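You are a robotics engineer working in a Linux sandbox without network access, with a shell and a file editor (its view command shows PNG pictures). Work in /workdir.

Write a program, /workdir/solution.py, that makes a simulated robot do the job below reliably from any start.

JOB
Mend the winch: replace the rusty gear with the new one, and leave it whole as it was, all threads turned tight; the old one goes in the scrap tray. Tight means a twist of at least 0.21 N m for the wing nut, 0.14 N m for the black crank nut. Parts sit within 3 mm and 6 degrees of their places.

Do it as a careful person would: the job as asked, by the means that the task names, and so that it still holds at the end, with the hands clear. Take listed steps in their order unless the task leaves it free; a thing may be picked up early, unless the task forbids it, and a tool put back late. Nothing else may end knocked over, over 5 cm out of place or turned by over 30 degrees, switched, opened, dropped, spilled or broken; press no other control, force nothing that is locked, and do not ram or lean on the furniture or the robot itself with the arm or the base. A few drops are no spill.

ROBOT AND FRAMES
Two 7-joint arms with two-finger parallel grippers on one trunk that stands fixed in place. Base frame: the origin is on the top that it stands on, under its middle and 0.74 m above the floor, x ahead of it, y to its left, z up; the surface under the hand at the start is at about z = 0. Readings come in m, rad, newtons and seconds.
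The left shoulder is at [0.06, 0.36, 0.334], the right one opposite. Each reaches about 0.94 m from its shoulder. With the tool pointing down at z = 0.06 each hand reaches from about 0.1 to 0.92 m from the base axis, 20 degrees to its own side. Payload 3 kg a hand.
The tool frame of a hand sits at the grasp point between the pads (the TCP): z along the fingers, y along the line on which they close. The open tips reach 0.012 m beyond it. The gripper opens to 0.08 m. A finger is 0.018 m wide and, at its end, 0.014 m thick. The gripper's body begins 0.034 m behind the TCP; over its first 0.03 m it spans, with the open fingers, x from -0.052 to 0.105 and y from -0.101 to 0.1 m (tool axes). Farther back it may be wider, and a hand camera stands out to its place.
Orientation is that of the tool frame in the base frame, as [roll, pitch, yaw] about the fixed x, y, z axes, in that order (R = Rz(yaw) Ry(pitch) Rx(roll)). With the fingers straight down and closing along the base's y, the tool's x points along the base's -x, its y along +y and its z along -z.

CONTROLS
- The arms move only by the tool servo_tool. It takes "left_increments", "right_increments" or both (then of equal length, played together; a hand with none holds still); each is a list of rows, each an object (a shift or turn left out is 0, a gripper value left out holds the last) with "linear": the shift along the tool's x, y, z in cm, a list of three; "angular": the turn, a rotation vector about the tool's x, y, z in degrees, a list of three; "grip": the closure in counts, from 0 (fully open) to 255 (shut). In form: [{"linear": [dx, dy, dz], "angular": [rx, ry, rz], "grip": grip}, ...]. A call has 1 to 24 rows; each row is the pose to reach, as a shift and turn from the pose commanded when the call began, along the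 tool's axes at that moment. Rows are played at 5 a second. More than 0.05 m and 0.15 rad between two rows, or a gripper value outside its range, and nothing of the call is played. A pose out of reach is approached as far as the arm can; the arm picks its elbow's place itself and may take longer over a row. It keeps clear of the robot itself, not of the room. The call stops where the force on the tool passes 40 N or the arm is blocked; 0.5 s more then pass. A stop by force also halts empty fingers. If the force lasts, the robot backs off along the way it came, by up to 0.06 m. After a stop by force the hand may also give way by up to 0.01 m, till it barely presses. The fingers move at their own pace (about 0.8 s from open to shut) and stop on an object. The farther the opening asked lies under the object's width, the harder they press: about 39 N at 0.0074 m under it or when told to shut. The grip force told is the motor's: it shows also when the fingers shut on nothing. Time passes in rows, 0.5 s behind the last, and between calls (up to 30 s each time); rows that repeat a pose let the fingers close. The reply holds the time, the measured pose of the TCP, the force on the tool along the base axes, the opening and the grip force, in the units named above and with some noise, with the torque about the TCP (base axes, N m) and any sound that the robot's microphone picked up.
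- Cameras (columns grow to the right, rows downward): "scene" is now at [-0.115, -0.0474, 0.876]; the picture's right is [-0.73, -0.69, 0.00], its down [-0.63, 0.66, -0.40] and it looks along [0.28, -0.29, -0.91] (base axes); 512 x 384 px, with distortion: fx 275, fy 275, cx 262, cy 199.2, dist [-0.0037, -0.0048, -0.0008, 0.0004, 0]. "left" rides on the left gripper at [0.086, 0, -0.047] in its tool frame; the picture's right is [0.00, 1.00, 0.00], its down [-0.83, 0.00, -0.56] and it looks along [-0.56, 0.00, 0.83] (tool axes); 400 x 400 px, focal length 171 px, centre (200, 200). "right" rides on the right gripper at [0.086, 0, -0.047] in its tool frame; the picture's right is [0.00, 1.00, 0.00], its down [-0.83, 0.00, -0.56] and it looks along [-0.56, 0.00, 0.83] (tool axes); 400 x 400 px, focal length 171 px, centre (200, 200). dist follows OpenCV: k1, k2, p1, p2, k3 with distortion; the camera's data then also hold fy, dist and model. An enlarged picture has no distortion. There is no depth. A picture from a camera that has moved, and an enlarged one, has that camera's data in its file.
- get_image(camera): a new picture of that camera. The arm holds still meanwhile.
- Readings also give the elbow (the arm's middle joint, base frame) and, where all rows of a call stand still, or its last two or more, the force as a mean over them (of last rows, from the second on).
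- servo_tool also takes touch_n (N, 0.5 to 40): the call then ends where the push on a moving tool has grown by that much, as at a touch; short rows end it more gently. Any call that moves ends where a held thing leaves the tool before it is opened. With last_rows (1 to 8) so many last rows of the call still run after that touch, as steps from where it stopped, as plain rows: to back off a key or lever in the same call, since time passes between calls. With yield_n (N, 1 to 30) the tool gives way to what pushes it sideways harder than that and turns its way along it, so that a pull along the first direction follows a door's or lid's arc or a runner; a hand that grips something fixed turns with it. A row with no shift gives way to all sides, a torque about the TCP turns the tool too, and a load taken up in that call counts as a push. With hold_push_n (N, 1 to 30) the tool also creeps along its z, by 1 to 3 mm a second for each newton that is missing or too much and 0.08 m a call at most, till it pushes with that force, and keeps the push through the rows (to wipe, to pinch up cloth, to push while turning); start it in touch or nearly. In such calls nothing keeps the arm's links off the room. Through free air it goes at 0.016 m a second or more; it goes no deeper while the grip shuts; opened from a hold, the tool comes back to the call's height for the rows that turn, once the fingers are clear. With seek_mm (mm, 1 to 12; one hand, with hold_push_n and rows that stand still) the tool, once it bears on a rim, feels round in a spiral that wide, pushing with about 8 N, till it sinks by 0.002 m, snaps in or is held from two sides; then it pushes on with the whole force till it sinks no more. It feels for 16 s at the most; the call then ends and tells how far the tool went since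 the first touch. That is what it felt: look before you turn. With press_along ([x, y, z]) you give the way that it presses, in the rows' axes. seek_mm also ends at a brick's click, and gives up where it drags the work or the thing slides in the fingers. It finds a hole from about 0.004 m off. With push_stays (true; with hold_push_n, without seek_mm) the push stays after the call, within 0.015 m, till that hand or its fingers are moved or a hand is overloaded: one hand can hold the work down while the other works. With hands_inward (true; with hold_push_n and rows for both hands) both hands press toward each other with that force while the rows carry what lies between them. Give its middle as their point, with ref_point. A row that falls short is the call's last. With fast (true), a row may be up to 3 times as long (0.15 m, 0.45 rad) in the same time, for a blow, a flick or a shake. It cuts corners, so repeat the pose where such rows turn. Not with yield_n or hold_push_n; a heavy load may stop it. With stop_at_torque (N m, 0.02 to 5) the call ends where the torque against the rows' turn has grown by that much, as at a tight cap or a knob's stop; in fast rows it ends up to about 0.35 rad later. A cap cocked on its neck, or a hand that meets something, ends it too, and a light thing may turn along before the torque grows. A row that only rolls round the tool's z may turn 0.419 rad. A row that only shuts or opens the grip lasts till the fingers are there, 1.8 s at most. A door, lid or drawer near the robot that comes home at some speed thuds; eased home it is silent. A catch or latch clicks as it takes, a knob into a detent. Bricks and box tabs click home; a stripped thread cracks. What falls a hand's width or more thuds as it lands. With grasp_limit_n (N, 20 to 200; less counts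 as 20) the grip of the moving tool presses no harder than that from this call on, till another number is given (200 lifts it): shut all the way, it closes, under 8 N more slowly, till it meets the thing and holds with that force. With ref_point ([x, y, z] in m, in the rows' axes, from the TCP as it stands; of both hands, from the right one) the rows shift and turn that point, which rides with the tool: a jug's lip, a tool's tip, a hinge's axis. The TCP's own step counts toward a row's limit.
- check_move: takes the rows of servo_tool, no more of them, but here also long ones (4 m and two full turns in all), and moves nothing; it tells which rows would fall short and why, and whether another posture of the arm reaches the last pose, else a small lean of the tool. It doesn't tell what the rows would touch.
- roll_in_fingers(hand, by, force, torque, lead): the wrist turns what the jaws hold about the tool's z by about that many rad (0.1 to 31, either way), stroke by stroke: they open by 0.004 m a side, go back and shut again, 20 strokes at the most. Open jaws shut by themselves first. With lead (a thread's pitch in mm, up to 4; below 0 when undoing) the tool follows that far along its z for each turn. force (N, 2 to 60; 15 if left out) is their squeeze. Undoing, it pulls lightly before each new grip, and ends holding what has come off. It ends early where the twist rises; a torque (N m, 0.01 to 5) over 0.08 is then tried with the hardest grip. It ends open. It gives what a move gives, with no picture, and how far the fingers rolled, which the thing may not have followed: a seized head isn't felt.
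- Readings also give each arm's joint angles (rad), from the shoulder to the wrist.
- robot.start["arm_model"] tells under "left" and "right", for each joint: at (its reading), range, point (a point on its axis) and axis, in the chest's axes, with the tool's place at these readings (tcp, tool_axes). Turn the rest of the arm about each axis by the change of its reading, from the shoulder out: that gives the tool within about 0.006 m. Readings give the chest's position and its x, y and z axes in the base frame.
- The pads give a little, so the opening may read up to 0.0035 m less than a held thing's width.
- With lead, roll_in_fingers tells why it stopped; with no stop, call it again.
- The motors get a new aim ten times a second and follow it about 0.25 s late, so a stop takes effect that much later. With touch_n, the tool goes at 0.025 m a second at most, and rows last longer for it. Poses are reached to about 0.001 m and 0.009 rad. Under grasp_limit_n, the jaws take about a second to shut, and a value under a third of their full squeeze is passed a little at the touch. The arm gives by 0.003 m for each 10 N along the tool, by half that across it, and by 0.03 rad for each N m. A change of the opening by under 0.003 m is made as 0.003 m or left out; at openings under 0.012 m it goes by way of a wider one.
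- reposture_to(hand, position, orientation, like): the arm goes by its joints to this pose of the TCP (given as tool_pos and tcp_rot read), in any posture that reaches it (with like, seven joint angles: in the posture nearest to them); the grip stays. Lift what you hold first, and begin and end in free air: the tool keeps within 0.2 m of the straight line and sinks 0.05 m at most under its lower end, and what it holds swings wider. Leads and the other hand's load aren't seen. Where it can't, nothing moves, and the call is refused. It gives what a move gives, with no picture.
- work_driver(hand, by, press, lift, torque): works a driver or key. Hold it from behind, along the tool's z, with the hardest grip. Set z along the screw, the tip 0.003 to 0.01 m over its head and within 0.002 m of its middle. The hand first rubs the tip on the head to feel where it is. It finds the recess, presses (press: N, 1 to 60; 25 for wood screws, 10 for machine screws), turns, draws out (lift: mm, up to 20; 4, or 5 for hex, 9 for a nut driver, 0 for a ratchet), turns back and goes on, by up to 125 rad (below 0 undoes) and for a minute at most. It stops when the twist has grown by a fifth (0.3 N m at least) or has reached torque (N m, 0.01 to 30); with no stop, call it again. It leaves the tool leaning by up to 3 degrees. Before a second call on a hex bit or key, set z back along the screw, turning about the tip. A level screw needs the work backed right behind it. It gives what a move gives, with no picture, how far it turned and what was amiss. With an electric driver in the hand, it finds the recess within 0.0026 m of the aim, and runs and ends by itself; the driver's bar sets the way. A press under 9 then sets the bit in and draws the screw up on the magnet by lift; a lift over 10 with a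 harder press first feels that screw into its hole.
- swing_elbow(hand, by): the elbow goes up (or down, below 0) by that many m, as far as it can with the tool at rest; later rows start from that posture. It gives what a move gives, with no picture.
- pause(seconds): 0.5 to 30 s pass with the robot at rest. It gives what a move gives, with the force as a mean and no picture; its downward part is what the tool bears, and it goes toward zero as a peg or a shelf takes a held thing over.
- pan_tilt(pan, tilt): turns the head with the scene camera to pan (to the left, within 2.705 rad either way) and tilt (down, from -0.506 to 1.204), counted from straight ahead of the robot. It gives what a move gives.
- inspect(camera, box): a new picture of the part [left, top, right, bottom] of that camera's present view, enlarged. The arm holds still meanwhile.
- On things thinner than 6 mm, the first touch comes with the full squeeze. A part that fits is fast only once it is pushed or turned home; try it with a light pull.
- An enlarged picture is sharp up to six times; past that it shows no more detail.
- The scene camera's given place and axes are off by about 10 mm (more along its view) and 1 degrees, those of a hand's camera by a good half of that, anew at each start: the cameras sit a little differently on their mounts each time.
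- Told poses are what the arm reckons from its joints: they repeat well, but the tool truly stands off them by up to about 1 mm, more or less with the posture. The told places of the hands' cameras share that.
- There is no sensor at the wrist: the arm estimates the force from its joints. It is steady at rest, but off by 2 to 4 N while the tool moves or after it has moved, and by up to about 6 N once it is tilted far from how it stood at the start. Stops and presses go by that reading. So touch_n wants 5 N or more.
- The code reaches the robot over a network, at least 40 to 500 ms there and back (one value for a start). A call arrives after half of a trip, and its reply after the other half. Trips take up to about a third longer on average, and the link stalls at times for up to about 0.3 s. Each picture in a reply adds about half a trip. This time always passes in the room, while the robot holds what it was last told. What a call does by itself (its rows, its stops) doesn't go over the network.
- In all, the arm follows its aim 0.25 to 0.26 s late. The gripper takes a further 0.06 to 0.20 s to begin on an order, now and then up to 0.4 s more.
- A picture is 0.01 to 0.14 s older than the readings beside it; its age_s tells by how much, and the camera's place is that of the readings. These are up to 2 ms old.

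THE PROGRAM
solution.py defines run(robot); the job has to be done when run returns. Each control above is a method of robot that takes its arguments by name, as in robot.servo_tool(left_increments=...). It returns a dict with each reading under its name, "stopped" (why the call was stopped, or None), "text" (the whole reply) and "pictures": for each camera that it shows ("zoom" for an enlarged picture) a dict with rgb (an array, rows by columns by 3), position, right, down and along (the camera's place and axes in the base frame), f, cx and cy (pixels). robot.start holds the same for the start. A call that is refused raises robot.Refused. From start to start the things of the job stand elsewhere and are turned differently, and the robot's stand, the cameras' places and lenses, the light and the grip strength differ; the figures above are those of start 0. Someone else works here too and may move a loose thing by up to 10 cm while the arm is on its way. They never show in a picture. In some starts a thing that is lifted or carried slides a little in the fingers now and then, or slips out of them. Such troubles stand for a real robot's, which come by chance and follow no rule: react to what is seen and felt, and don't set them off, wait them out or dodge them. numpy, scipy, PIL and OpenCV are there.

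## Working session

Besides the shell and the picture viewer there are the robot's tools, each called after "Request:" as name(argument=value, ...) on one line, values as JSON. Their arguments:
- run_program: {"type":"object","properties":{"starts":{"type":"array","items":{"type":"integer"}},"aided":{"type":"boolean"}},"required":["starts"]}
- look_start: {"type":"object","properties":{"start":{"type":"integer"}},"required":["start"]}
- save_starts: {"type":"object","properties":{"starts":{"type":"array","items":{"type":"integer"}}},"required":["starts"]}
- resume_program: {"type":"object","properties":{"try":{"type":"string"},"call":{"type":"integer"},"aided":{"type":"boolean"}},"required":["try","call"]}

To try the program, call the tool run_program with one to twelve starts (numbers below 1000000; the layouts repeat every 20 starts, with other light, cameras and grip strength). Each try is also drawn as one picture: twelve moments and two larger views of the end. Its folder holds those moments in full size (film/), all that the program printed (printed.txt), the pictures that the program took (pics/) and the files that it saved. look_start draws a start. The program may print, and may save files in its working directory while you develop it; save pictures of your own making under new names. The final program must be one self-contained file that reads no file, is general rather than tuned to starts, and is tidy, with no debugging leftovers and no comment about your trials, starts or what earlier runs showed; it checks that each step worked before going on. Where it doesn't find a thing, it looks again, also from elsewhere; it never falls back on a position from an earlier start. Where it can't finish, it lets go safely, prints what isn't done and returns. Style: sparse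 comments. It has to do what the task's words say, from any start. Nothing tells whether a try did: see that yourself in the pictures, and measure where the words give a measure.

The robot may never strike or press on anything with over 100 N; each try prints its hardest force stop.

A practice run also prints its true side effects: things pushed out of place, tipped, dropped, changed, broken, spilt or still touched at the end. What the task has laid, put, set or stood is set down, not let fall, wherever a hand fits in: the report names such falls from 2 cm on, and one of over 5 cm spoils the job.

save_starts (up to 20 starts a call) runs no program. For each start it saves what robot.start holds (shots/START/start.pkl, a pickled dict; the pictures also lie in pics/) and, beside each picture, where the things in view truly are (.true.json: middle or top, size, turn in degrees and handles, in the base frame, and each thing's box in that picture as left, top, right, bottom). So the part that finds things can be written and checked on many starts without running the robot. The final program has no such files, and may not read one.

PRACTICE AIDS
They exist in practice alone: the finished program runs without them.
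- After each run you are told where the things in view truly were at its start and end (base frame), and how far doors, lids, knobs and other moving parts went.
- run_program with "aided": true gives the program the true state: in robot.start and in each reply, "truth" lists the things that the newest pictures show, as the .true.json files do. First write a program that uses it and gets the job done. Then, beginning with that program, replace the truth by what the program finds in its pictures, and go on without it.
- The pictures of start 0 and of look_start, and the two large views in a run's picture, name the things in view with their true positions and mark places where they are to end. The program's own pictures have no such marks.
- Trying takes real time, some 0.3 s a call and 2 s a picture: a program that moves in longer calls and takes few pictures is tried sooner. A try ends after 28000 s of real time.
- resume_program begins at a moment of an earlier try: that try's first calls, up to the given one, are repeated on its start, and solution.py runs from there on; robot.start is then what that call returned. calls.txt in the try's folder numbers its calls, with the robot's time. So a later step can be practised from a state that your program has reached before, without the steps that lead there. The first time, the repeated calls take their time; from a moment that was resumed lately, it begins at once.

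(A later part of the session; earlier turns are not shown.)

```bash
cd /workdir && ls && wc -l src/*.py && cat src/10_geometry.py src/40_arm.py
```

```text
__pycache__
dev
pics
runs
shots
solution.py
src
start0
  170 src/10_geometry.py
   79 src/20_shapes.py
  231 src/30_vision.py
   86 src/35_colour.py
  236 src/40_arm.py
  158 src/50_things.py
  165 src/60_eyes.py
  246 src/70_hands.py
  359 src/80_job.py
 1730 total
import contextlib
import itertools
import math

import cv2
import numpy as np
from scipy.optimize import least_squares
from scipy.spatial.transform import Rotation

PI = math.pi
X, Y, Z = np.eye(3)


def wrap(a, period=2 * PI):
    return (a + period / 2) % period - period / 2


def norm(v):
    return float(np.linalg.norm(v))


def unit(v):
    return v / (np.linalg.norm(v, axis=-1, keepdims=True) + 1e-12)


def turn(vector):
    return Rotation.from_rotvec(vector).as_matrix()


def turn_vector(R):
    return Rotation.from_matrix(R).as_rotvec()


def pose(p=(0, 0, 0), R=None):
    T = np.eye(4)
    T[:3, 3] = p
    if R is not None:
        T[:3, :3] = R
    return T


def level(p, yaw=0.0):
    return pose(p, turn(yaw * Z))


def inverse(T):
    return pose(-T[:3, :3].T @ T[:3, 3], T[:3, :3].T)


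def apply(T, points):
    return np.asarray(points, float) @ T[:3, :3].T + T[:3, 3]


def moved(T, shift):
    return pose(T[:3, 3] + shift, T[:3, :3])


def heading(T):
    return math.atan2(T[1, 0] - T[0, 1], T[0, 0] + T[1, 1])


def lean(T):
    return math.acos(np.clip(T[2, 2], -1, 1))


def circle(count):
    a = (np.arange(count) + 0.5) * 2 * PI / count
    return np.c_[np.cos(a), np.sin(a), np.zeros(count)]


class Shape:
    """Edge samples, round walls and convex solids of a rigid thing, in metres."""

    def __init__(self, spacing=0.002, roughness=0.00025):
        self.spacing, self.roughness = spacing, roughness
        self.edges = np.zeros((0, 4, 3))  # point, tangent, normals of the two faces
        self.blunt = np.zeros(0, bool)  # such edges show only in the outline
        self.walls, self.solids = [], []

    def edge(self, points, tangent, first, second):
        block = np.stack(np.broadcast_arrays(points, tangent, first, second), 1)
        self.edges = np.concatenate([self.edges, block])
        self.blunt = np.r_[self.blunt, np.zeros(len(block), bool)]
        return self

    def rounded(self):
        self.blunt[:] = True
        return self

    def line(self, a, b, first, second):
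        count = max(1, int(norm(b - a) / self.spacing + 0.3))
        steps = (np.arange(count)[:, None] + 0.5) / count
        return self.edge(a + steps * (b - a), unit(b - a), first, second)

    def ring(self, x, y, radius, z, face=Z, outer=False):
        out = circle(max(12, int(2 * PI * radius / self.spacing)))
        return self.edge([x, y, z] + radius * out, np.cross(Z, out), face, out if outer else face)

    def outline(self, corners, z, face=Z):
        corners = np.c_[corners, np.full(len(corners), z)]
        for a, b in zip(corners, np.roll(corners, -1, 0)):
            self.line(a, b, face, face)
        return self

    def prism(self, corners, low, high, edges='top foot sides'):
        corners = np.c_[corners, np.zeros(len(corners))]
        nexts = np.roll(corners, -1, 0)
        outs = unit(np.cross(nexts - corners, Z))
        for a, b, out, before in zip(corners, nexts, outs, np.roll(outs, 1, 0)):
            if 'top' in edges:
                self.line(a + high * Z, b + high * Z, Z, out)
            if 'foot' in edges:
                self.line(a + low * Z, b + low * Z, -Z, out)
            if 'sides' in edges:
                self.line(a + low * Z, a + high * Z, before, out)
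        planes = np.r_[np.c_[outs, -(outs * corners).sum(1)], [[0, 0, 1, -high], [0, 0, -1, low]]]
        self.solids.append((planes, np.r_[corners + low * Z, corners + high * Z]))
        return self

    def box(self, x0, x1, y0, y1, low, high, edges='top foot sides'):
        return self.prism(np.array([[x0, y0], [x1, y0], [x1, y1], [x0, y1]]), low, high, edges)

    def cylinder(self, x, y, radius, low, high, edges='top foot sides'):
        if 'top' in edges:
            self.ring(x, y, radius, high, Z, True)
        if 'foot' in edges:
            self.ring(x, y, radius, low, -Z, True)
        if 'sides' in edges:
            self.walls.append((np.array([x, y, low]), np.array([x, y, high]), radius))
        return self.prism([x, y] + radius * circle(16)[:, :2], low, high, '')

    def add(self, other, T=np.eye(4)):
        edges = other.edges @ T[:3, :3].T
        edges[:, 0] += T[:3, 3]
        self.edges, self.blunt = np.concatenate([self.edges, edges]), np.r_[self.blunt, other.blunt]
        self.walls += [(apply(T, a), apply(T, b), radius) for a, b, radius in other.walls]
        self.solids += [(planes @ inverse(T), apply(T, hull)) for planes, hull in other.solids]
        return self

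    def corners(self):
        return np.concatenate([hull for _, hull in self.solids])

    def hides(self, points, eye):
        hidden = np.zeros(len(points), bool)
        for planes, _ in self.solids:
            start = points @ planes[:, :3].T + planes[:, 3] + 0.0003
            slope = planes[:, :3] @ eye + planes[:, 3] + 0.0003 - start
            cross = -start / np.where(abs(slope) < 1e-12, 1e-12, slope)
            enter = np.where(slope < 0, cross, 0).max(1).clip(0)
            leave = np.where(slope >= 0, cross, 1).min(1).clip(None, 1)
            hidden |= enter < leave
        return hidden

    def seen_from(self, eye):
        """Points and tangents of the edges and outlines that are visible from eye."""
        sight = unit(eye - self.edges[:, 0])
        facing = np.einsum('ni,nki->nk', sight, self.edges[:, 2:]) > 0.03
        found = [self.edges[facing.any(1) & ~(self.blunt & facing.all(1)), :2]]
        for a, b, radius in self.walls:
            axis = unit(b - a)
            across = eye - a - axis * (axis @ (eye - a))
            if norm(across) > 2 * radius:
                c = radius / norm(across)
                count = max(1, int(norm(b - a) / self.spacing + 0.3))
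                middle = a + (np.arange(count)[:, None] + 0.5) / count * (b - a) + radius * c * unit(across)
                side = radius * math.sqrt(1 - c * c) * np.cross(axis, unit(across))
                found += [np.stack(np.broadcast_arrays(middle + s * side, axis), 1) for s in (-1, 1)]
        found = np.concatenate(found)
        found = found[~self.hides(found[:, 0], eye)]
        return found[:, 0], found[:, 1]


FLIP = pose(R=np.diag([-1.0, 1.0, -1.0]))
HIGH = 0.33  # the fingers pass over everything on the bench
WRIST = 2.0  # how far the wrist is turned from its middle, rad
TILTS = 0, 0.33, -0.33, 0.6, -0.55
# Points on the hand's underside in the tool's axes: its bar, the pieces before and behind that, the camera and the wrist.
BODY = np.array([[x, y, z] for xs, half, z in ((np.linspace(-0.022, 0.022, 5), 0.1, -0.031), ((-0.033, 0.033), 0.1, -0.075),
                                               ((-0.053, -0.038), 0.04, -0.042), ((0.05,), 0.025, -0.065), ((0.07, 0.088, 0.106), 0.025, -0.048))
                 for x in xs for y in np.linspace(-half, half, round(half / 0.00625) + 1)]
                + [*0.065 * circle(12) - 0.13 * Z, *0.075 * circle(12) - 0.2 * Z, *0.075 * circle(12) - 0.28 * Z])


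class Setback(Exception):
    """A step went wrong in a way that a new look and try may mend."""


class Stuck(Exception):
    """The job can't go on."""


def hand(p, yaw):
    return level(p, yaw) @ FLIP


def hand_yaw(T):
    return np.arctan2(-T[..., 1, 0] - T[..., 0, 1], T[..., 1, 1] - T[..., 0, 0])


def fingertips(width):
    return np.array([[x, side * (width / 2 + y), z] for x in (-0.009, 0.009) for side in (-1, 1)
                     for y, z in ((0, 0.012), (0.014, 0.012), (0.025, -0.018))])


class Arm:
    def __init__(self, robot, side):
        self.robot, self.side = robot, side
        self.sign = 1 if side == 'right' else -1
        self.shoulder = np.array(robot.start['arm_model'][side]['point'][0]) * [1, 1, 0]
        self.read(robot.start)
        self.goal = self.at
        picture = robot.start['pictures'][side]
        self.mount = Mount(inverse(self.at) @ camera_pose(picture))
        self.lens = picture['f'], picture['cx']
        self.home = self.station(0.34, -0.15)
        self.held, self.held_width = None, 0.0  # the part in the fingers

    def read(self, reply):
        def get(name):
            return np.array(reply['%s_%s' % (self.side, name)], float)

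        self.at = pose(get('tool_pos'), Rotation.from_euler('xyz', get('tcp_rot')).as_matrix())
        self.force, self.twist = get('ft_force'), get('wrist_torque')[2]
        self.width, self.joints = float(get('width')), get('joint angles')
        return reply

    def radius(self, p):
        return np.linalg.norm((p - self.shoulder)[..., :2], axis=-1)

    def bearing(self, p):
        return np.arctan2(p[..., 1] - self.shoulder[1], p[..., 0] - self.shoulder[0])

    def inward(self, T):
        return self.sign * self.bearing(T[:3, 3])

    def around(self, radius, bearing, z):
        return self.shoulder + [radius * math.cos(bearing), radius * math.sin(bearing), z]

    def middle(self, p):
        """The yaw at which the wrist is in the middle of its range."""
        return self.bearing(p) + self.sign * PI / 4

    def wrist(self, T):
        return wrap(hand_yaw(T) - self.middle(T[..., :3, 3]))

    def over(self, p, wrist=0.0):
        return hand(p, self.middle(p) + wrist)

    def station(self, radius, inward):
        return self.over(self.around(radius, self.sign * inward, HIGH))

    def crowding(self, p):
        """How far (m) places lie outside the zone in which this hand works with ease."""
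        other = np.linalg.norm((p - self.shoulder * [1, -1, 0])[..., :2], axis=-1)
        gaps = 0.31 - self.radius(p), self.radius(p) - 0.74, 0.265 - other, 0.2 - np.linalg.norm(p[..., :2], axis=-1)
        return np.maximum(gaps, 0).sum(0)

    def strain(self, T):
        return self.crowding(T[..., :3, 3] - 0.2 * T[..., :3, 2]) + 0.2 * np.maximum(abs(self.wrist(T)) - WRIST, 0)

    def rows(self, poses, widths=None):
        rows, last = [], np.zeros(3)
        for k, T in enumerate(poses):
            step = inverse(self.goal) @ T
            vector = turn_vector(step[:3, :3])
            if norm(last) > 2 and vector @ last < 0:
                vector = vector - 2 * PI * unit(vector)
            last = vector
            rows.append({'linear': (step[:3, 3] * 100).tolist(), 'angular': np.degrees(vector).tolist()})
            if widths and widths.get(k) is not None:
                rows[-1]['grip'] = int(round(np.clip(255 * (1 - widths[k] / 0.08), 0, 255)))
        return {self.side + '_increments': rows}

    def reaches(self, poses):
        return 'fall short' not in self.robot.check_move(**self.rows(poses))['text']

    def play(self, poses, widths=None, **options):
        """One call of up to 24 poses; widths maps a row to the opening asked there. Tells why it stopped."""
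        start = self.goal
        stopped = self.read(self.robot.servo_tool(**self.rows(poses, widths), **options))['stopped']
        self.goal = self.at if stopped else poses[-1]
        if stopped and "row's line" in stopped:
            way = unit(poses[-1][:3, 3] - start[:3, 3])
            self.goal = moved(poses[-1], way * (way @ (self.at[:3, 3] - poses[-1][:3, 3])))
        if self.held and self.width < 0.4 * self.held_width:
            part, self.held = self.held, None
            part.pose, part.lost = self.at @ part.in_hand, True
            raise Setback('the %s slipped out of the fingers' % part.name)
        return stopped

    def line(self, start, end, count=40):
        """Poses on a straight way that keeps off the shoulder and never winds the wrist past its stops."""
        a, b = start[:3, 3], end[:3, 3]
        wrists = [self.wrist(T) for T in (start, end)]
        leans = [turn_vector(hand(0 * Z, hand_yaw(T))[:3, :3].T @ T[:3, :3]) for T in (start, end)]
        nearest = min(self.radius(a), self.radius(b), 0.32)
        poses = []
        for t in np.linspace(0, 1, count + 1):
            p = a + t * (b - a)
            p = self.around(max(self.radius(p), nearest), self.bearing(p), p[2])
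            poses.append(self.over(p, wrists[0] + t * (wrists[1] - wrists[0])) @ pose(R=turn(leans[0] + t * (leans[1] - leans[0]))))
        return np.array(poses)

    def follow(self, poses, step=0.03, swing=0.13, width=None, **options):
        """Plays a way, cut into rows of that length; tells why it stopped."""
        poses = [self.goal] + list(poses)
        moves = [(b[:3, 3] - a[:3, 3], turn_vector(b[:3, :3] @ a[:3, :3].T)) for a, b in zip(poses, poses[1:])]
        cost = np.cumsum([0] + [max(norm(shift) / step, norm(vector) / swing, 1e-6) for shift, vector in moves])
        count, rows = math.ceil(cost[-1]), []
        for place in np.interp(np.arange(1, count + 1) / count * cost[-1], cost, range(len(cost))):
            k = min(int(place), len(moves) - 1)
            shift, vector = ((place - k) * part for part in moves[k])
            rows.append(pose(poses[k][:3, 3] + shift, turn(vector) @ poses[k][:3, :3]))
        for k in range(0, count, 24):
            stopped = self.play(rows[k:k + 24], {0: width}, **options)
            if stopped:
                return stopped
        return None

    def miss(self, target):
        off = inverse(target) @ self.at
        return max(norm(off[:3, 3]), 0.08 * norm(turn_vector(off[:3, :3])))

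    def resting(self):
        return self.miss(self.home) < 0.02

    def run_through(self, poses, within=0.003, **options):
        """A way through free air that has to arrive; else the hand goes back."""
        start = self.goal
        if self.follow(poses, **options):
            raise Setback('the %s arm met something on its way' % self.side)
        for _ in range(2):
            if within < self.miss(poses[-1]) < 0.03:
                self.goal = self.at
                self.follow(poses[-1:])
        if self.miss(poses[-1]) > max(within, 0.003):
            self.goal = self.at
            self.follow([start, *poses[:np.argmin([self.miss(T) for T in poses])]][::-1])
            self.goal = self.at
            raise Setback('the %s arm fell short' % self.side)

    def move(self, target, within=0.003, **options):
        self.run_through(self.line(self.goal, target), within, **options)

    def rise(self, z, **options):
        if self.goal[2, 3] < z - 0.001:
            self.run_through([moved(self.goal, (z - self.goal[2, 3]) * Z)], 0.01, **options)

    def lower(self, target, force=6):
        """Goes slowly down until the push grows by force; tells how far over the target it ended."""
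        if not self.follow([moved(target, max((self.goal - target)[2, 3] - 0.003, 0) * Z), target], 0.005, touch_n=force):
            self.goal = moved(target, (self.at - target)[:3, 3] * [1, 1, 0])  # a slow descent shows the aim's drift
        return (self.at - target)[2, 3]

    def pull(self, height, force):
        """Goes slowly up; tells whether nothing held the hand back."""
        target = moved(self.goal, height * Z)
        return not self.follow([target], 0.005, touch_n=force) and self.force[2] > -force

    def jaws(self, width):
        self.play([self.goal], {0: width})

    def grips(self, width):
        """Tells whether the shut fingers have something of up to that width between them."""
        self.held_width = self.width
        return 0.001 < self.width < width + 0.0035

    def let_go(self, gap):
        part, self.held = self.held, None
        if part:
            part.pose = self.at @ part.in_hand
        self.jaws(self.width + gap)

    def rest(self):
        self.read(self.robot.pause(seconds=0.5))

    def straighten(self):
        """Brings an elbow that has drifted sideways back up."""
        if abs(self.joints[2]) > 0.45 and not self.twisted():
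            self.read(self.robot.swing_elbow(hand=self.side, by=0.2))

    def twisted(self):
        """Tells whether the shoulder has wound half round, which swings the elbow wide on the way outward."""
        return abs(self.joints[2]) > 1.7

    def untwist(self):
        T = self.goal
        like = [self.inward(T), 0, 0, 2.0, 0, 1.13, -PI / 4 - self.sign * self.wrist(T)]
        self.read(self.robot.reposture_to(hand=self.side, position=T[:3, 3].tolist(), like=np.array(like).tolist(),
                                          orientation=Rotation.from_matrix(T[:3, :3]).as_euler('xyz').tolist()))
        self.goal = self.at

    def look(self, points=None, margin=0.01):
        """A picture from the hand, enlarged round the points."""
        self.rest()
        if points is None:
            return View(self.robot.get_image(camera=self.side)['pictures'][self.side], self.mount, self.width, self.at[:3, 3])
        f, half = self.lens
        c = apply(inverse(self.at @ self.mount.true()), points)
        depth = np.maximum(c[:, 2:], 0.03)
        uv, pad = f * c[:, :2] / depth + half, f * margin / depth
        low, high = (uv - pad).min(0).clip(0, 2 * half), (uv + pad).max(0).clip(0, 2 * half)
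        size = int(np.clip((high - low).max(), half / 3, 2 * half))
        corner = ((low + high - size) / 2).clip(0, 2 * half - size).astype(int)
        reply = self.robot.inspect(camera=self.side, box=corner.tolist() + (corner + size).tolist())
        return View(reply['pictures']['zoom'], self.mount, self.width, self.at[:3, 3])
```

```bash
cd /workdir && cat src/70_hands.py
```

```text
OVER = 0.135  # empty fingers pass over the loose parts, wherever they are


class Hands(Eyes):
    """Moves the hands and carries things."""

    def route(self, arm, start, end, field, points):
        """A way that stays low but clears everything; it ends over end if that isn't clear."""
        poses = arm.line(start, end)
        z = poses[:, 2, 3]
        needed = np.maximum(z + self.bench.overlap(field, poses, points) + 0.018, min(z[0], z[-1]))
        needed[[0, -1]] = np.maximum(needed[[0, -1]], z[[0, -1]])
        steps = np.linalg.norm(np.diff(poses[:, :2, 3], axis=0), axis=1) + 0.1 * abs(np.diff(arm.wrist(poses))) + 0.002
        along = np.r_[0, np.cumsum(steps)]
        poses[:, 2, 3] = (needed - abs(along[:, None] - along)).max(1)
        return poses

    def load(self, part, in_hand, width):
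        """Points of the hand and of what it holds, in the tool's axes."""
        return np.concatenate([BODY, fingertips(width)] + ([apply(in_hand, part.outline())] if part else []))

    def way(self, arm, target, width=None):
        """Raises the hand as the way to the target needs it, and gives that way."""
        if not arm.held:
            arm.rise(min(OVER, target[2, 3]))
        points = self.load(arm.held, arm.held and arm.held.in_hand, max(width or 0, arm.width))
        poses = self.route(arm, arm.goal, target, self.heights(), points)
        arm.rise(poses[0, 2, 3])
        return poses

    def go(self, arm, target, width=None, within=0.003):
        for _ in range(3):
            if arm.twisted():
                arm.run_through(self.way(arm, moved(arm.station(0.55, 0.95), 0.02 * Z)), 0.01)  # the upper arm stands upright there
                arm.untwist()
            watched = arm.inward(target) < min(0.6, arm.inward(arm.goal) - 0.2)
            *stretches, last = np.array_split(self.way(arm, target, width), 4 if watched else 1)
            for stretch in stretches:
                arm.run_through(stretch, 0.03)
                arm.straighten()
                if arm.twisted():
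                    break
            else:
                return arm.run_through(last, within, width=width)
        raise Setback('the %s arm keeps winding up' % arm.side)

    def make_way(self, *arms):
        """Sends the other arms to their places of rest."""
        for arm in self.arms:
            if arm not in arms and not arm.resting():
                self.go(arm, arm.home, within=0.01)
                arm.straighten()

    def travel(self, arm, target, width=None, within=0.003):
        self.make_way(arm)
        self.go(arm, target, width, within)
        arm.straighten()

    def look_about(self, arm, stations):
        """Wide pictures from high up; a station is a distance and a bearing from the shoulder, and the hand's yaw."""
        views = []
        for radius, inward, yaw in stations:
            self.travel(arm, hand(arm.station(radius, inward)[:3, 3], arm.sign * yaw), within=0.01)
            views.append(arm.look())
        return views

    def survey(self):
        """Looks along the bench with both hands, maps it, and finds the winch, the new gear and the tray."""
        for arm in self.arms:
            arm.rise(HIGH)
            arm.straighten()
        views = []
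        for arm in sorted(self.arms, key=lambda arm: -arm.inward(arm.at)):
            own = self.look_about(arm, [(0.36, 0.8, PI / 2), (0.34, -0.15, -1.0)])
            sight_fingers(own + [View(self.robot.start['pictures'][arm.side], arm.mount, self.robot.start[arm.side + '_width'])])
            self.bench.learn(*own)
            outward = max(angle for angle in (0.15, 0.5, 0.8)
                          if angle < 0.2 or self.bench.is_bare(arm.station(0.35, -angle)[:3, 3] - 0.13 * arm.sign * Y))
            arm.home = arm.station(0.35, -outward)
            views += own + self.look_about(arm, [(0.35, -outward, 1.3)])
            self.bench.learn(views[-1])
        further = list(itertools.product([(0.33, 0.1, 1.5), (0.4, 1.0, 0.5), (0.4, 0.4, -0.5)], self.arms))
        for thing in (self.winch, self.new, self.tray):
            while not self.spot(views, thing):
                if not further:
                    raise Stuck('the %s is nowhere to be seen' % thing.name)
                station, arm = further.pop()
                views += self.look_about(arm, [station])
            self.bench.bare |= self.bench.footprint(thing.corners(), 0.02)
        self.origin = self.winch.pose

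    def find(self, thing):
        """Looks for a thing that has slipped or was moved, from several sides and ever farther round."""
        last, cells = thing.pose[:3, 3], self.bench.cells
        arm = min(self.arms, key=lambda arm: arm.crowding(last) + 0.1 * arm.resting())
        over = cells.reshape(-1, 3)[(self.bench.distance(last) + 10 * arm.crowding(cells)).argmin()]
        guesses, checked = [], [(0, None)]
        for wrist, height, reach in ((0, 0.2, 0.12), (1.7, 0.2, 0.12), (-1.7, 0.2, 0.15), (0.8, 0.3, 0.35), (-0.8, 0.3, 0.35), (1.7, 0.2, 0.35)):
            with contextlib.suppress(Setback):
                self.travel(arm, arm.over(over + height * Z, wrist), within=0.01)
            if thing in [self.old, self.new] + self.stack and self.on_seat(arm, thing):
                return
            checked += [self.second_look(arm, thing, *guess) for guess in guesses]
            quality, T = max(checked, key=lambda entry: entry[0])
            if quality > SEEN + 0.05 + 0.1 * (reach < 0.2):
                return self.found_at(thing, T)
            guesses = self.guesses(arm, thing, reach)
        raise Stuck('the %s is lost' % thing.name)

    def choose(self, part, places, costs, arms, anyhow=False, seats=False):
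        """The easiest arm, hold and place to carry a part to, or None. Seats on the winch are known to have room."""
        holder = [arm for arm in self.arms if arm.held is part]
        source = holder[0].goal @ part.in_hand if holder else self.where(part)
        fields, options = [self.heights(part, margin=margin) for margin in (0.015, 0.005, 0)], []
        for hold in [inverse(part.in_hand)] if holder else part.holds(anyhow):
            opening = part.span(hold) + GAP
            start, ends = source @ hold, places @ hold
            cramped, blocked = (not holder and part not in self.winch.fitted and max(
                0, self.bench.overlap(wide, start[None], BODY)[0], self.bench.overlap(near, start[None], fingertips(opening))[0])
                for wide, near in zip(fields, fields[1:]))
            if blocked > 0.003:
                continue
            crowded = self.bench.overlap(fields[0], ends, self.load(part, inverse(hold), opening)).clip(0) * (not seats)
            for arm in holder or arms:
                strain = arm.strain(ends) + (0 if holder else arm.strain(start))
                total = costs + 3 * (strain + cramped) + 10 * (blocked + crowded) + 0.2 * lean(start @ FLIP) + 2 * opening
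                total += 0.02 * (abs(arm.wrist(start)) + abs(arm.wrist(ends))) + 0.05 * arm.resting()
                best = [k for k in total.argsort() if crowded[k] < 0.001][:2]
                options += [(total[k], strain[k], arm, hold, places[k]) for k in best]
        for _, strain, arm, hold, place in sorted(options, key=lambda option: option[0])[:25]:
            if strain < 0.005 or strain < 0.2 and self.feasible(arm, part, source, hold, place):
                return arm, hold, place
        return None

    def feasible(self, arm, part, source, hold, place):
        self.make_way(arm)
        start, end, width = source @ hold, place @ hold, part.span(hold)
        first = self.route(arm, arm.goal, start, self.heights(), self.load(None, None, width + GAP))
        second = self.route(arm, start, end, self.heights(part), self.load(part, inverse(hold), width))
        return arm.reaches([*first[::5], start, *second[::5], end, moved(end, 0.04 * Z)])

    def spots(self, part, arms, anyhow):
        """Places on the bench within easy reach of these arms, and what it costs to use each."""
        cells = self.bench.cells[::4, ::4]

        def distance(T):
            return np.linalg.norm(cells - T[:3, 3] * [1, 1, 0], axis=-1)

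        crowding = sum(arm.crowding(cells) for arm in arms)
        cost = distance(self.where(part)) + 10 * crowding + 2 * (0.21 - distance(self.tray.pose)).clip(0)
        cost += 2 * (0.17 - distance(self.winch.pose)).clip(0) + sum((0.11 - distance(other.pose)).clip(0) for other in self.loose(part))
        free = (self.heights(part, margin=0.04)[::4, ::4] < 0) & (crowding < 0.01)
        best = cost[free].argsort()[:250]
        options = [(level(p, k * PI / 6) @ stance, value + lean(stance))
                   for stance in part.stances(anyhow) for p, value in zip(cells[free][best], cost[free][best]) for k in range(12)]
        if not options:
            raise Stuck('there is no room on the bench for the %s' % part.name)
        places, costs = (np.array(column) for column in zip(*options))
        if anyhow and part.holds():  # there it has to be open to a proper hold
            field, points = self.heights(part), self.load(None, None, 0.05)
            costs += np.min([3 * arm.strain(places @ hold) + 10 * self.bench.overlap(field, places @ hold, points).clip(0)
                             for hold in part.holds() for arm in arms], 0)
        return places, costs

    def nearest_hold(self, part, hold, wanted):
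        """The same hold on a part that was seen anew, turned by the part's symmetry toward the wanted pose."""
        off = turn_vector((inverse(self.where(part)) @ wanted @ inverse(hold))[:3, :3])[2]
        return level(0 * Z, off - (wrap(off, part.period) if part.period else 0)) @ hold

    def grasp(self, arm, part, hold):
        """Takes a part in the fingers after a look at it; gives the hold that it used."""
        wanted, width = self.where(part) @ hold, part.span(hold)
        self.travel(arm, moved(wanted, max(0.03, OVER - wanted[2, 3]) * Z), width + GAP)
        while True:
            self.sight(arm, part)
            hold = self.nearest_hold(part, hold, wanted)
            target = self.where(part) @ hold
            gap = max((arm.goal - target)[2, 3], 0.025)
            arm.move(moved(target, gap * Z))
            if gap < 0.06:
                break
            arm.move(moved(target, 0.025 * Z))
        if arm.lower(target, 8) > 0.002:
            raise Setback('the fingers came down on something beside the %s' % part.name)
        arm.jaws(0)
        if not arm.grips(width):
            raise Setback('the fingers missed the %s' % part.name)
        off = inverse(arm.at) @ target
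        part.in_hand = pose(off[:3, 3] * [1, 0, 1], turn(turn_vector(off[:3, :3]) * Y)) @ inverse(hold)
        return hold

    def lift(self, arm, part):
        """Draws a grasped part straight up until it is clear; one that sticks is put back."""
        start, seat = arm.goal, self.winch.fitted.get(part)
        if seat is not None:
            self.winch.give_up(part)
        arm.held = part
        depth = self.bench.overlap(self.heights(margin=0.01), arm.goal[None], apply(part.in_hand, part.outline()))[0]
        if not arm.pull(max(depth, 0) + 0.018, 12):
            arm.lower(start)
            self.release(arm)
            if seat is None:
                part.lost = True
            else:
                self.winch.take(part, seat)
            raise Setback('the %s is stuck' % part.name)

    def set_down(self, arm, place):
        part = arm.held
        self.travel(arm, moved(place, 0.028 * Z) @ inverse(part.in_hand))
        self.trace_held(arm)
        target = place @ inverse(part.in_hand)
        arm.move(moved(target, max((arm.goal @ part.in_hand - place)[2, 3], 0.01) * Z))
        if (arm.goal - target)[2, 3] > 0.03:
            arm.move(moved(target, 0.02 * Z))
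        if arm.lower(moved(target, -0.008 * Z)) > 0.016:
            self.bench.bare &= self.bench.distance(place[:3, 3]) > 0.03
            raise Setback('the %s met something before it stood' % part.name)
        self.release(arm)
        part.lost = lean(place) > 0.1
        if part.lost:
            return self.find(part)
        part.pose = level(np.r_[part.pose[:2, 3], place[2, 3]], heading(part.pose))
        self.sight(arm, part)

    def release(self, arm):
        arm.let_go(GAP)
        arm.rise(arm.goal[2, 3] + 0.03)

    def take_up(self, part, plan):
        """Lifts a part as planned, unless it is in the hand; gives the place, as the hold now needs it."""
        arm, hold, place = plan
        if arm.held is not part:
            place = place @ hold @ inverse(self.grasp(arm, part, hold))
            self.lift(arm, part)
        return place

    def park(self, part, arms, users):
        """Carries a part with one of the arms to a free place that the users reach."""
        for anyhow in (False, part not in self.winch.fitted):
            plan = self.choose(part, *self.spots(part, users, anyhow), arms, anyhow)
            if plan:
                return self.set_down(plan[0], self.take_up(part, plan))
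        raise Stuck('there is no way to put the %s aside' % part.name)
```

```bash
cd /workdir && cat src/80_job.py
```

```text
STROKE = PI / 2  # the wrist turns a nut this far to either side of its middle


class Job(Hands):
    def __init__(self, robot):
        super().__init__(robot)
        self.arm = None  # the arm that works on the winch

    def slide_winch(self, places, costs):
        """Slides the whole winch over the bench to the cheapest of the places that has a clear way."""
        winch, field = self.winch, self.heights(self.winch)
        foot, start = winch.outline()[::6], winch.pose
        places, costs = places[costs.argsort()[:60]], np.sort(costs)[:60]
        clear = [self.bench.overlap(field, self.sweep(start, place), foot).max() <= max(0.002, self.bench.overlap(field, start[None], foot)[0])
                 for place in places]
        plan = any(clear) and self.choose(winch, places[clear], costs[clear], self.arms)
        if not plan:
            raise Stuck('the winch cannot be moved to where it is needed')
        arm, hold, place = plan
        hold = self.grasp(arm, winch, hold)
        arm.held = winch
        arm.follow(self.sweep(winch.pose, place) @ hold, 0.01, 0.05)
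        self.release(arm)
        self.sight(arm, winch)
        if norm((winch.pose - place)[:2, 3]) > 0.015:
            raise Setback('the winch did not follow the hand')

    def sweep(self, start, end):
        angle = wrap(heading(end) - heading(start))
        return np.array([pose(start[:3, 3] + t * (end - start)[:3, 3], turn(t * angle * Z) @ start[:3, :3]) for t in np.linspace(0, 1, 9)])

    def make_room(self):
        """Chooses the arm for the work; a winch that stands too near the robot is slid clear of it."""
        now = self.winch.pose
        pins = np.array([[-STUD, 0, 0], [STUD, 0, 0], [SPINDLE, 0, 0]])
        swept = np.concatenate([pin + 0.11 * circle(16) + 0.105 * Z for pin in pins])

        def awkward(arm, places):
            crowding = arm.crowding(pins @ places[:, :3, :3].transpose(0, 2, 1) + places[:, None, :3, 3]).max(1)
            return crowding + self.bench.overlap(self.heights(self.winch, margin=0.005), places, swept).clip(0)

        def errands(arm):
            return sum(0.01 * (arm.crowding(thing.pose[:3, 3]) > 0.01) for thing in (self.new, self.tray))

        self.arm = min(self.arms, key=lambda arm: awkward(arm, now[None])[0] + errands(arm))
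        if awkward(self.arm, now[None])[0] > 0.015:
            shifts = grid(0.25, 0.0125)
            places = np.array([moved(T, shift) for T in turned(now, (0, -0.35, 0.35)) for shift in shifts])
            costs = np.min([20 * awkward(arm, places) + errands(arm) for arm in self.arms], 0)
            costs += np.tile(np.linalg.norm(shifts, axis=1), 3) + np.repeat([0, 0.08, 0.08], len(shifts))
            costs += 20 * self.bench.overlap(self.heights(self.winch, margin=0.025), places, self.winch.outline()[::6]).clip(0)
            self.slide_winch(places, costs)
            self.arm = min(self.arms, key=lambda arm: awkward(arm, self.winch.pose[None])[0] + errands(arm))

    def put_back(self):
        off = inverse(self.origin) @ self.winch.pose
        if norm(off[:2, 3]) > 0.025 or abs(heading(off)) > 0.3:
            self.slide_winch(self.origin[None], np.zeros(1))

    def calibrate(self):
        """Fits the camera's mount and the winch to close pictures from three sides."""
        arm, winch, views, poses = self.arm, self.winch, [], []
        for wrist in (-1.7, 0, 1.7):
            self.travel(arm, arm.over(winch.pose[:3, 3] + 0.15 * Z, wrist), 0.04)
            views.append(arm.look(np.r_[winch.corners(), apply(arm.at, fingertips(arm.width))], 0.02))
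            self.trace(views[-1], winch)
            poses.append(fit(views[-1:], winch.shape, winch.pose, (0.01, 0.01, 0.01, 0.03, 0.03, 0.2)))
        if max(norm((T - poses[0])[:3, 3]) for T in poses) > 0.015:
            raise Setback('the winch has moved')
        T = reconcile(views, winch.shape, poses)
        arm.mount.error[:3] += T[2, 3] * arm.mount.told[2, :3]
        winch.pose = level(T[:3, 3] * [1, 1, 0], heading(T))
        for part in [self.crank] + self.wings:
            self.trace_fitted(views[-1], part)
        self.crank.seat = winch.fitted[self.crank]

    def on_axis(self, nut, wrist, height):
        """The tool's pose on a nut that stands that high over its seat."""
        return self.arm.over(apply(self.winch.pose @ nut.seat, nut.grip + height * Z), wrist)

    def spiral(self, nut, start, end, swing, lift=0.0):
        """Poses that turn the hand about the nut's axis and follow its thread."""
        wrists = np.linspace(start, end, 1 + min(24, max(1, math.ceil(abs(end - start) / swing))))[1:]
        return [self.on_axis(nut, wrist, nut.height(wrist - start) + lift) for wrist in wrists]

    def note(self, nut, angle, wrist):
        nut.undone += angle
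        seat = inverse(self.winch.pose) @ self.on_axis(nut, wrist, nut.height()) @ inverse(hand(nut.grip, 0))
        self.winch.take(nut, seat)

    def turn_nut(self, nut, start, end, swing=0.32):
        """Turns a nut with the fingers as they are; gives the wrist's angle reached, and whether the twist stopped it."""
        arm = self.arm
        lead = math.copysign(nut.play * (arm.width > nut.width + 0.005), end - start)
        stopped = arm.play(self.spiral(nut, arm.wrist(arm.goal), end + lead, swing), **({'stop_at_torque': 0.45} if end < start else {}))
        reached = np.clip(arm.wrist(arm.goal) - lead, min(start, end), max(start, end))
        self.note(nut, reached - start, reached)
        if stopped and 'torque' not in stopped:
            raise Setback('the hand was stopped on the %s' % nut.name)
        return reached, bool(stopped)

    def regrip(self, nut, start, end):
        """Lets the nut go, turns back and takes it again for driving."""
        arm, height = self.arm, nut.height()
        rows = [(wrist, 0) for wrist in np.linspace(arm.wrist(arm.goal), start, 3)[1:]]
        rows += [(wrist, nut.hop) for wrist in np.linspace(start, end, 9)]
        rows += [(end, share * nut.hop) for share in (0.6, 0.3, 0, 0)]
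        poses = [self.on_axis(nut, wrist, height + above) for wrist, above in rows]
        stopped = arm.play(poses, {1: nut.opening, len(rows) - 1: nut.driving})
        if stopped or (arm.at - arm.goal)[2, 3] > 0.002 and arm.force[2] > 4 or not (nut.driving or arm.grips(nut.width)):
            raise Setback('the fingers missed the %s' % nut.name)

    def comes_off(self):
        """Tells by a light pull whether the nut in the fingers is free."""
        arm = self.arm
        start, z = arm.goal, arm.at[2, 3]
        for height in (0.003, 0.005):
            arm.play([moved(start, (z - start[2, 3] + height) * Z)] * 2)
            if arm.at[2, 3] - z < height - 0.002:
                arm.play([start])
                return False
        return True

    def grasp_nut(self, nut, wrist):
        """Takes a nut on its thread with the wrist as near to that angle as it goes; gives the angle."""
        arm, holds = self.arm, nut.holds()
        angles = [arm.wrist(self.where(nut) @ hold) for hold in holds]
        self.grasp(arm, nut, holds[np.argmin([abs(angle - wrist) + 10 * (abs(angle) > 2.4) for angle in angles])])
        return arm.wrist(arm.at)

    def unscrew(self, nut):
        """Runs a nut up its thread, and keeps hold of it for the last turn."""
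        arm = self.arm
        wrist = self.grasp_nut(nut, -STROKE)
        while nut.undone < 2 * THREAD:
            self.turn_nut(nut, wrist, STROKE)
            if nut.undone > 0.9 * THREAD and arm.grips(nut.width) and self.comes_off():
                nut.in_hand = inverse(hand(nut.grip, 0))
                return self.lift(arm, nut)
            if nut.driving and nut.undone + PI > 0.9 * THREAD:
                arm.jaws(nut.opening + 0.005)
                wrist = self.grasp_nut(nut, -STROKE)
            else:
                wrist = -STROKE
                self.regrip(nut, STROKE, wrist)
        raise Stuck('the %s does not come off' % nut.name)

    def take_off(self, part):
        if isinstance(part, Nut) and part in self.winch.fitted:
            self.unscrew(part)
        if part in self.winch.fitted or self.arm.held:
            self.park(part, [self.arm], [self.arm])

    def in_tray(self, part):
        return part in self.loose() and (abs(apply(inverse(self.tray.pose) @ part.pose, part.shape.corners()))[:, :2] < [0.078, 0.063]).all()

    def tray_plan(self, arms, anyhow):
        shifts = grid(0.03, 0.015) * [1.5, 1, 1]
        stance = self.old.stances(anyhow)[0]
        places = np.array([self.tray.pose @ level(shift + 0.004 * Z, yaw) @ stance for shift in shifts for yaw in np.arange(12) * PI / 6])
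        return self.choose(self.old, places, np.repeat(np.linalg.norm(shifts, axis=1), 12), arms, anyhow)

    def scrap(self):
        """Takes the rusty gear to the tray, by way of the bench if one hand can't do it."""
        old, tray = self.old, self.tray
        if self.in_tray(old):
            return
        plan = self.tray_plan([self.arm], False)
        if not plan and (old in self.winch.fitted or self.arm.held):
            self.park(old, [self.arm], self.arms)
        plan = plan or self.tray_plan(self.arms, True)
        if not plan:
            self.park(old, self.arms, self.arms)
            raise Setback('the scrap tray is hard to reach')
        arm, place = plan[0], inverse(tray.pose) @ self.take_up(old, plan)
        self.travel(arm, moved(tray.pose @ place, 0.05 * Z) @ inverse(old.in_hand))
        self.trace(arm.look(tray.corners(), 0.025), tray)
        self.set_down(arm, tray.pose @ place)
        if not self.in_tray(old):
            raise Setback('the rusty gear is not in the tray')

    def fetch(self, part, seats):
        """Picks a part up; gives the one of these seats that suits the wrist best."""
        for _ in range(5):
            places = np.array([self.winch.pose @ seat for seat in seats])
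            plan = not part.fallen() and self.choose(part, places, np.zeros(len(places)), [self.arm], seats=True)
            if plan and plan[0] is self.arm:
                return inverse(self.winch.pose) @ self.take_up(part, plan)
            self.park(part, self.arms, [self.arm] if self.arm.crowding(self.where(part)[:3, 3]) < 0.01 else self.arms)
        raise Stuck('the %s cannot be taken in the way it has to be fitted' % part.name)

    def align(self, part, seat, height):
        """Brings the held part that high over its seat, after a look at both."""
        arm, winch = self.arm, self.winch

        def over(above):
            return winch.pose @ moved(seat, (height + above) * Z) @ inverse(part.in_hand)

        aside = 0.1 * winch.pose[:3, 1] * (part is self.plate)  # the plate would hide the winch
        self.travel(arm, min((moved(over(0.022), sign * aside) for sign in (-1, 1)), key=lambda T: arm.strain(T) + 0.1 * T[0, 3]))
        self.trace(arm.look(winch.corners(), 0.025), winch)
        self.go(arm, over(0.022))
        if self.trace_held(arm):
            arm.move(over(0.022))
        if max(arm.lower(over(0.01)), arm.lower(over(0))) > 0.003:
            self.start_over(part, 'met something over the winch')

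    def start_over(self, part, reason):
        """Takes the held part back to the bench, to be gripped afresh."""
        self.lift(self.arm, part)
        self.park(part, [self.arm], [self.arm])
        raise Setback('the %s %s' % (part.name, reason))

    def wiggle(self, part, size):
        """Under a light push, shifts and turns the held part a little every way."""
        arm = self.arm
        middle = arm.goal @ part.in_hand
        sizes = size * np.sin(np.linspace(0.3, PI, 24))
        arm.play([middle @ level(a * np.array([math.cos(1.1 * k), math.sin(1.1 * k), 0]), a / part.lever * math.sin(0.68 * k))
                  @ inverse(part.in_hand) for k, a in enumerate(sizes)], hold_push_n=5)
        arm.goal = moved(arm.goal, ((arm.at - arm.goal)[2, 3] - 0.0015) * Z)
        arm.rise(arm.at[2, 3] + 0.001)

    def is_home(self, part):
        return part in self.winch.fitted and (self.winch.fitted[part] - part.seat)[2, 3] < 0.003

    def put_on(self, part):
        arm, winch = self.arm, self.winch
        seat = level(part.seat[:3, 3], heading(self.crank.seat) if part in (self.crank, self.new) else 0)
        if self.is_home(part) and abs(wrap(heading(winch.fitted[part]) - heading(seat), part.period)) < 0.08:
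            return
        seat = self.fetch(part, turned(seat, np.arange(0, 6, part.period)))
        self.align(part, seat, PIN_TOP + 0.002 - seat[2, 3])
        home = winch.pose @ seat @ inverse(part.in_hand)
        for size in (0.0006, 0.001, 0.0015, 0.0015, 0.0025, 0):
            if arm.lower(moved(home, -0.004 * Z)) < 0.006:
                break
            if not size:
                self.start_over(part, 'does not go home')
            self.wiggle(part, size)
        self.release(arm)
        winch.take(part, seat)
        self.sight(arm, part)
        if not self.is_home(part):
            raise Setback('the %s is not home' % part.name)

    def start_thread(self, nut):
        """Sets a nut on its thread and gives it the first half turn."""
        arm = self.arm
        nut.undone = THREAD
        self.fetch(nut, turned(nut.seat, np.arange(0, 6, nut.period or PI / 6)))
        hold = hand(nut.grip, hand_yaw(inverse(nut.in_hand)))
        self.align(nut, inverse(self.winch.pose) @ self.on_axis(nut, STROKE, 0) @ inverse(hold), nut.height() + 0.004)
        skew = inverse(nut.in_hand @ hold)
        lift = arm.lower(self.on_axis(nut, STROKE, 0) @ skew, 5) - nut.height() - 0.001
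        arm.play([T @ skew for T in self.spiral(nut, STROKE, STROKE, 1, lift) + self.spiral(nut, STROKE, -STROKE, 0.2, lift)])
        if self.comes_off():
            self.start_over(nut, 'did not catch the thread')
        arm.held = None
        self.note(nut, -2 * STROKE, -STROKE)

    def twist(self, nut):
        """How hard the fingers twist the nut: the change of the wrist's reading as they let go."""
        arm = self.arm
        arm.rest()
        loaded = arm.twist
        arm.jaws(nut.opening + 0.005)
        arm.rest()
        return loaded - arm.twist

    def screw_on(self, nut):
        """Runs a nut down its thread, and tightens it in small steps until the measured twist is ample."""
        arm, wanted = self.arm, nut.tight + 0.12
        if nut in self.winch.fitted and nut.undone > THREAD - STROKE:
            self.unscrew(nut)
        if nut in self.winch.fitted:
            wrist = self.grasp_nut(nut, STROKE)
            arm.jaws(nut.driving)
        else:
            self.start_thread(nut)
            wrist = -STROKE
        twist, stopped = 0.0, False
        while nut.undone > -THREAD / 2:
            if wrist < 0.1 - STROKE:
                self.regrip(nut, wrist, wrist + PI)
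                wrist += PI
            running = nut.undone > 0.5 and twist < 0.1 and not stopped
            step = nut.undone - 0.3 if running else 0.06 if stopped else 0.05 + 0.8 * (wanted - max(twist, 0))
            wrist, stopped = self.turn_nut(nut, wrist, max(wrist - step, -STROKE - 0.3 * (not running)), 0.32 if running else 0.06)
            if not running and not stopped:
                twist = self.twist(nut)
                if twist > wanted:
                    break
                arm.jaws(nut.driving)
        else:
            raise Stuck('the %s does not get tight' % nut.name)
        arm.rise(arm.goal[2, 3] + 0.03)
        if nut.undone > THREAD / 3:
            self.unscrew(nut)
            self.start_over(nut, 'jammed on its thread')

    def steps(self):
        """What is to be done, in order: the words for it, the method and its arguments."""
        steps = [('find the things', self.survey), ('make room', self.make_room), ('measure the winch', self.calibrate)]
        steps += [('take the %s off' % part.name, self.take_off, part) for part in self.stack[::-1]]
        steps += [('scrap the rusty gear', self.scrap)]
        steps += [('fit the %s' % part.name, self.screw_on if isinstance(part, Nut) else self.put_on, part) for part in [self.new] + self.stack]
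        return steps + [('put the winch back', self.put_back), ('clear the hands', self.make_way)]

    def recover(self):
        """Gets the hands clear, and finds what was lost."""
        for arm in self.arms:
            arm.goal = arm.at
            if arm.held is self.winch or not arm.held and arm.at[2, 3] < OVER:
                arm.let_go(0.006)
                arm.rise(OVER)
            elif arm.held:
                self.lift(arm, arm.held)
        for thing in self.loose():
            if thing.lost:
                self.find(thing)

    def do(self, step, *parts):
        for attempt in range(8):
            try:
                if attempt:
                    self.recover()
                return step(*parts)
            except (Setback, self.robot.Refused) as trouble:
                print('Trying again:', trouble)
        raise Stuck('too many setbacks')

    def give_up(self):
        """Puts down what the hands hold, and takes them away."""
        for arm in self.arms:
            if arm.held not in (None, self.winch):
                with contextlib.suppress(Setback, Stuck, self.robot.Refused):
                    self.lift(arm, arm.held)
                    self.park(arm.held, [arm], [arm])
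            with contextlib.suppress(Setback, self.robot.Refused):
                if arm.held:
                    arm.lower(moved(arm.goal, -arm.goal[2, 3] * Z))
                arm.let_go(GAP)
                arm.rise(HIGH)


def run(robot):
    job = Job(robot)
    steps = job.steps()
    for k, (_, *step) in enumerate(steps):
        try:
            job.do(*step)
        except Stuck as trouble:
            job.give_up()
            print('Stopped: %s. Not done: %s.' % (trouble, ', '.join(words for words, *_ in steps[k:])))
            return
    print('The winch is mended.')
```

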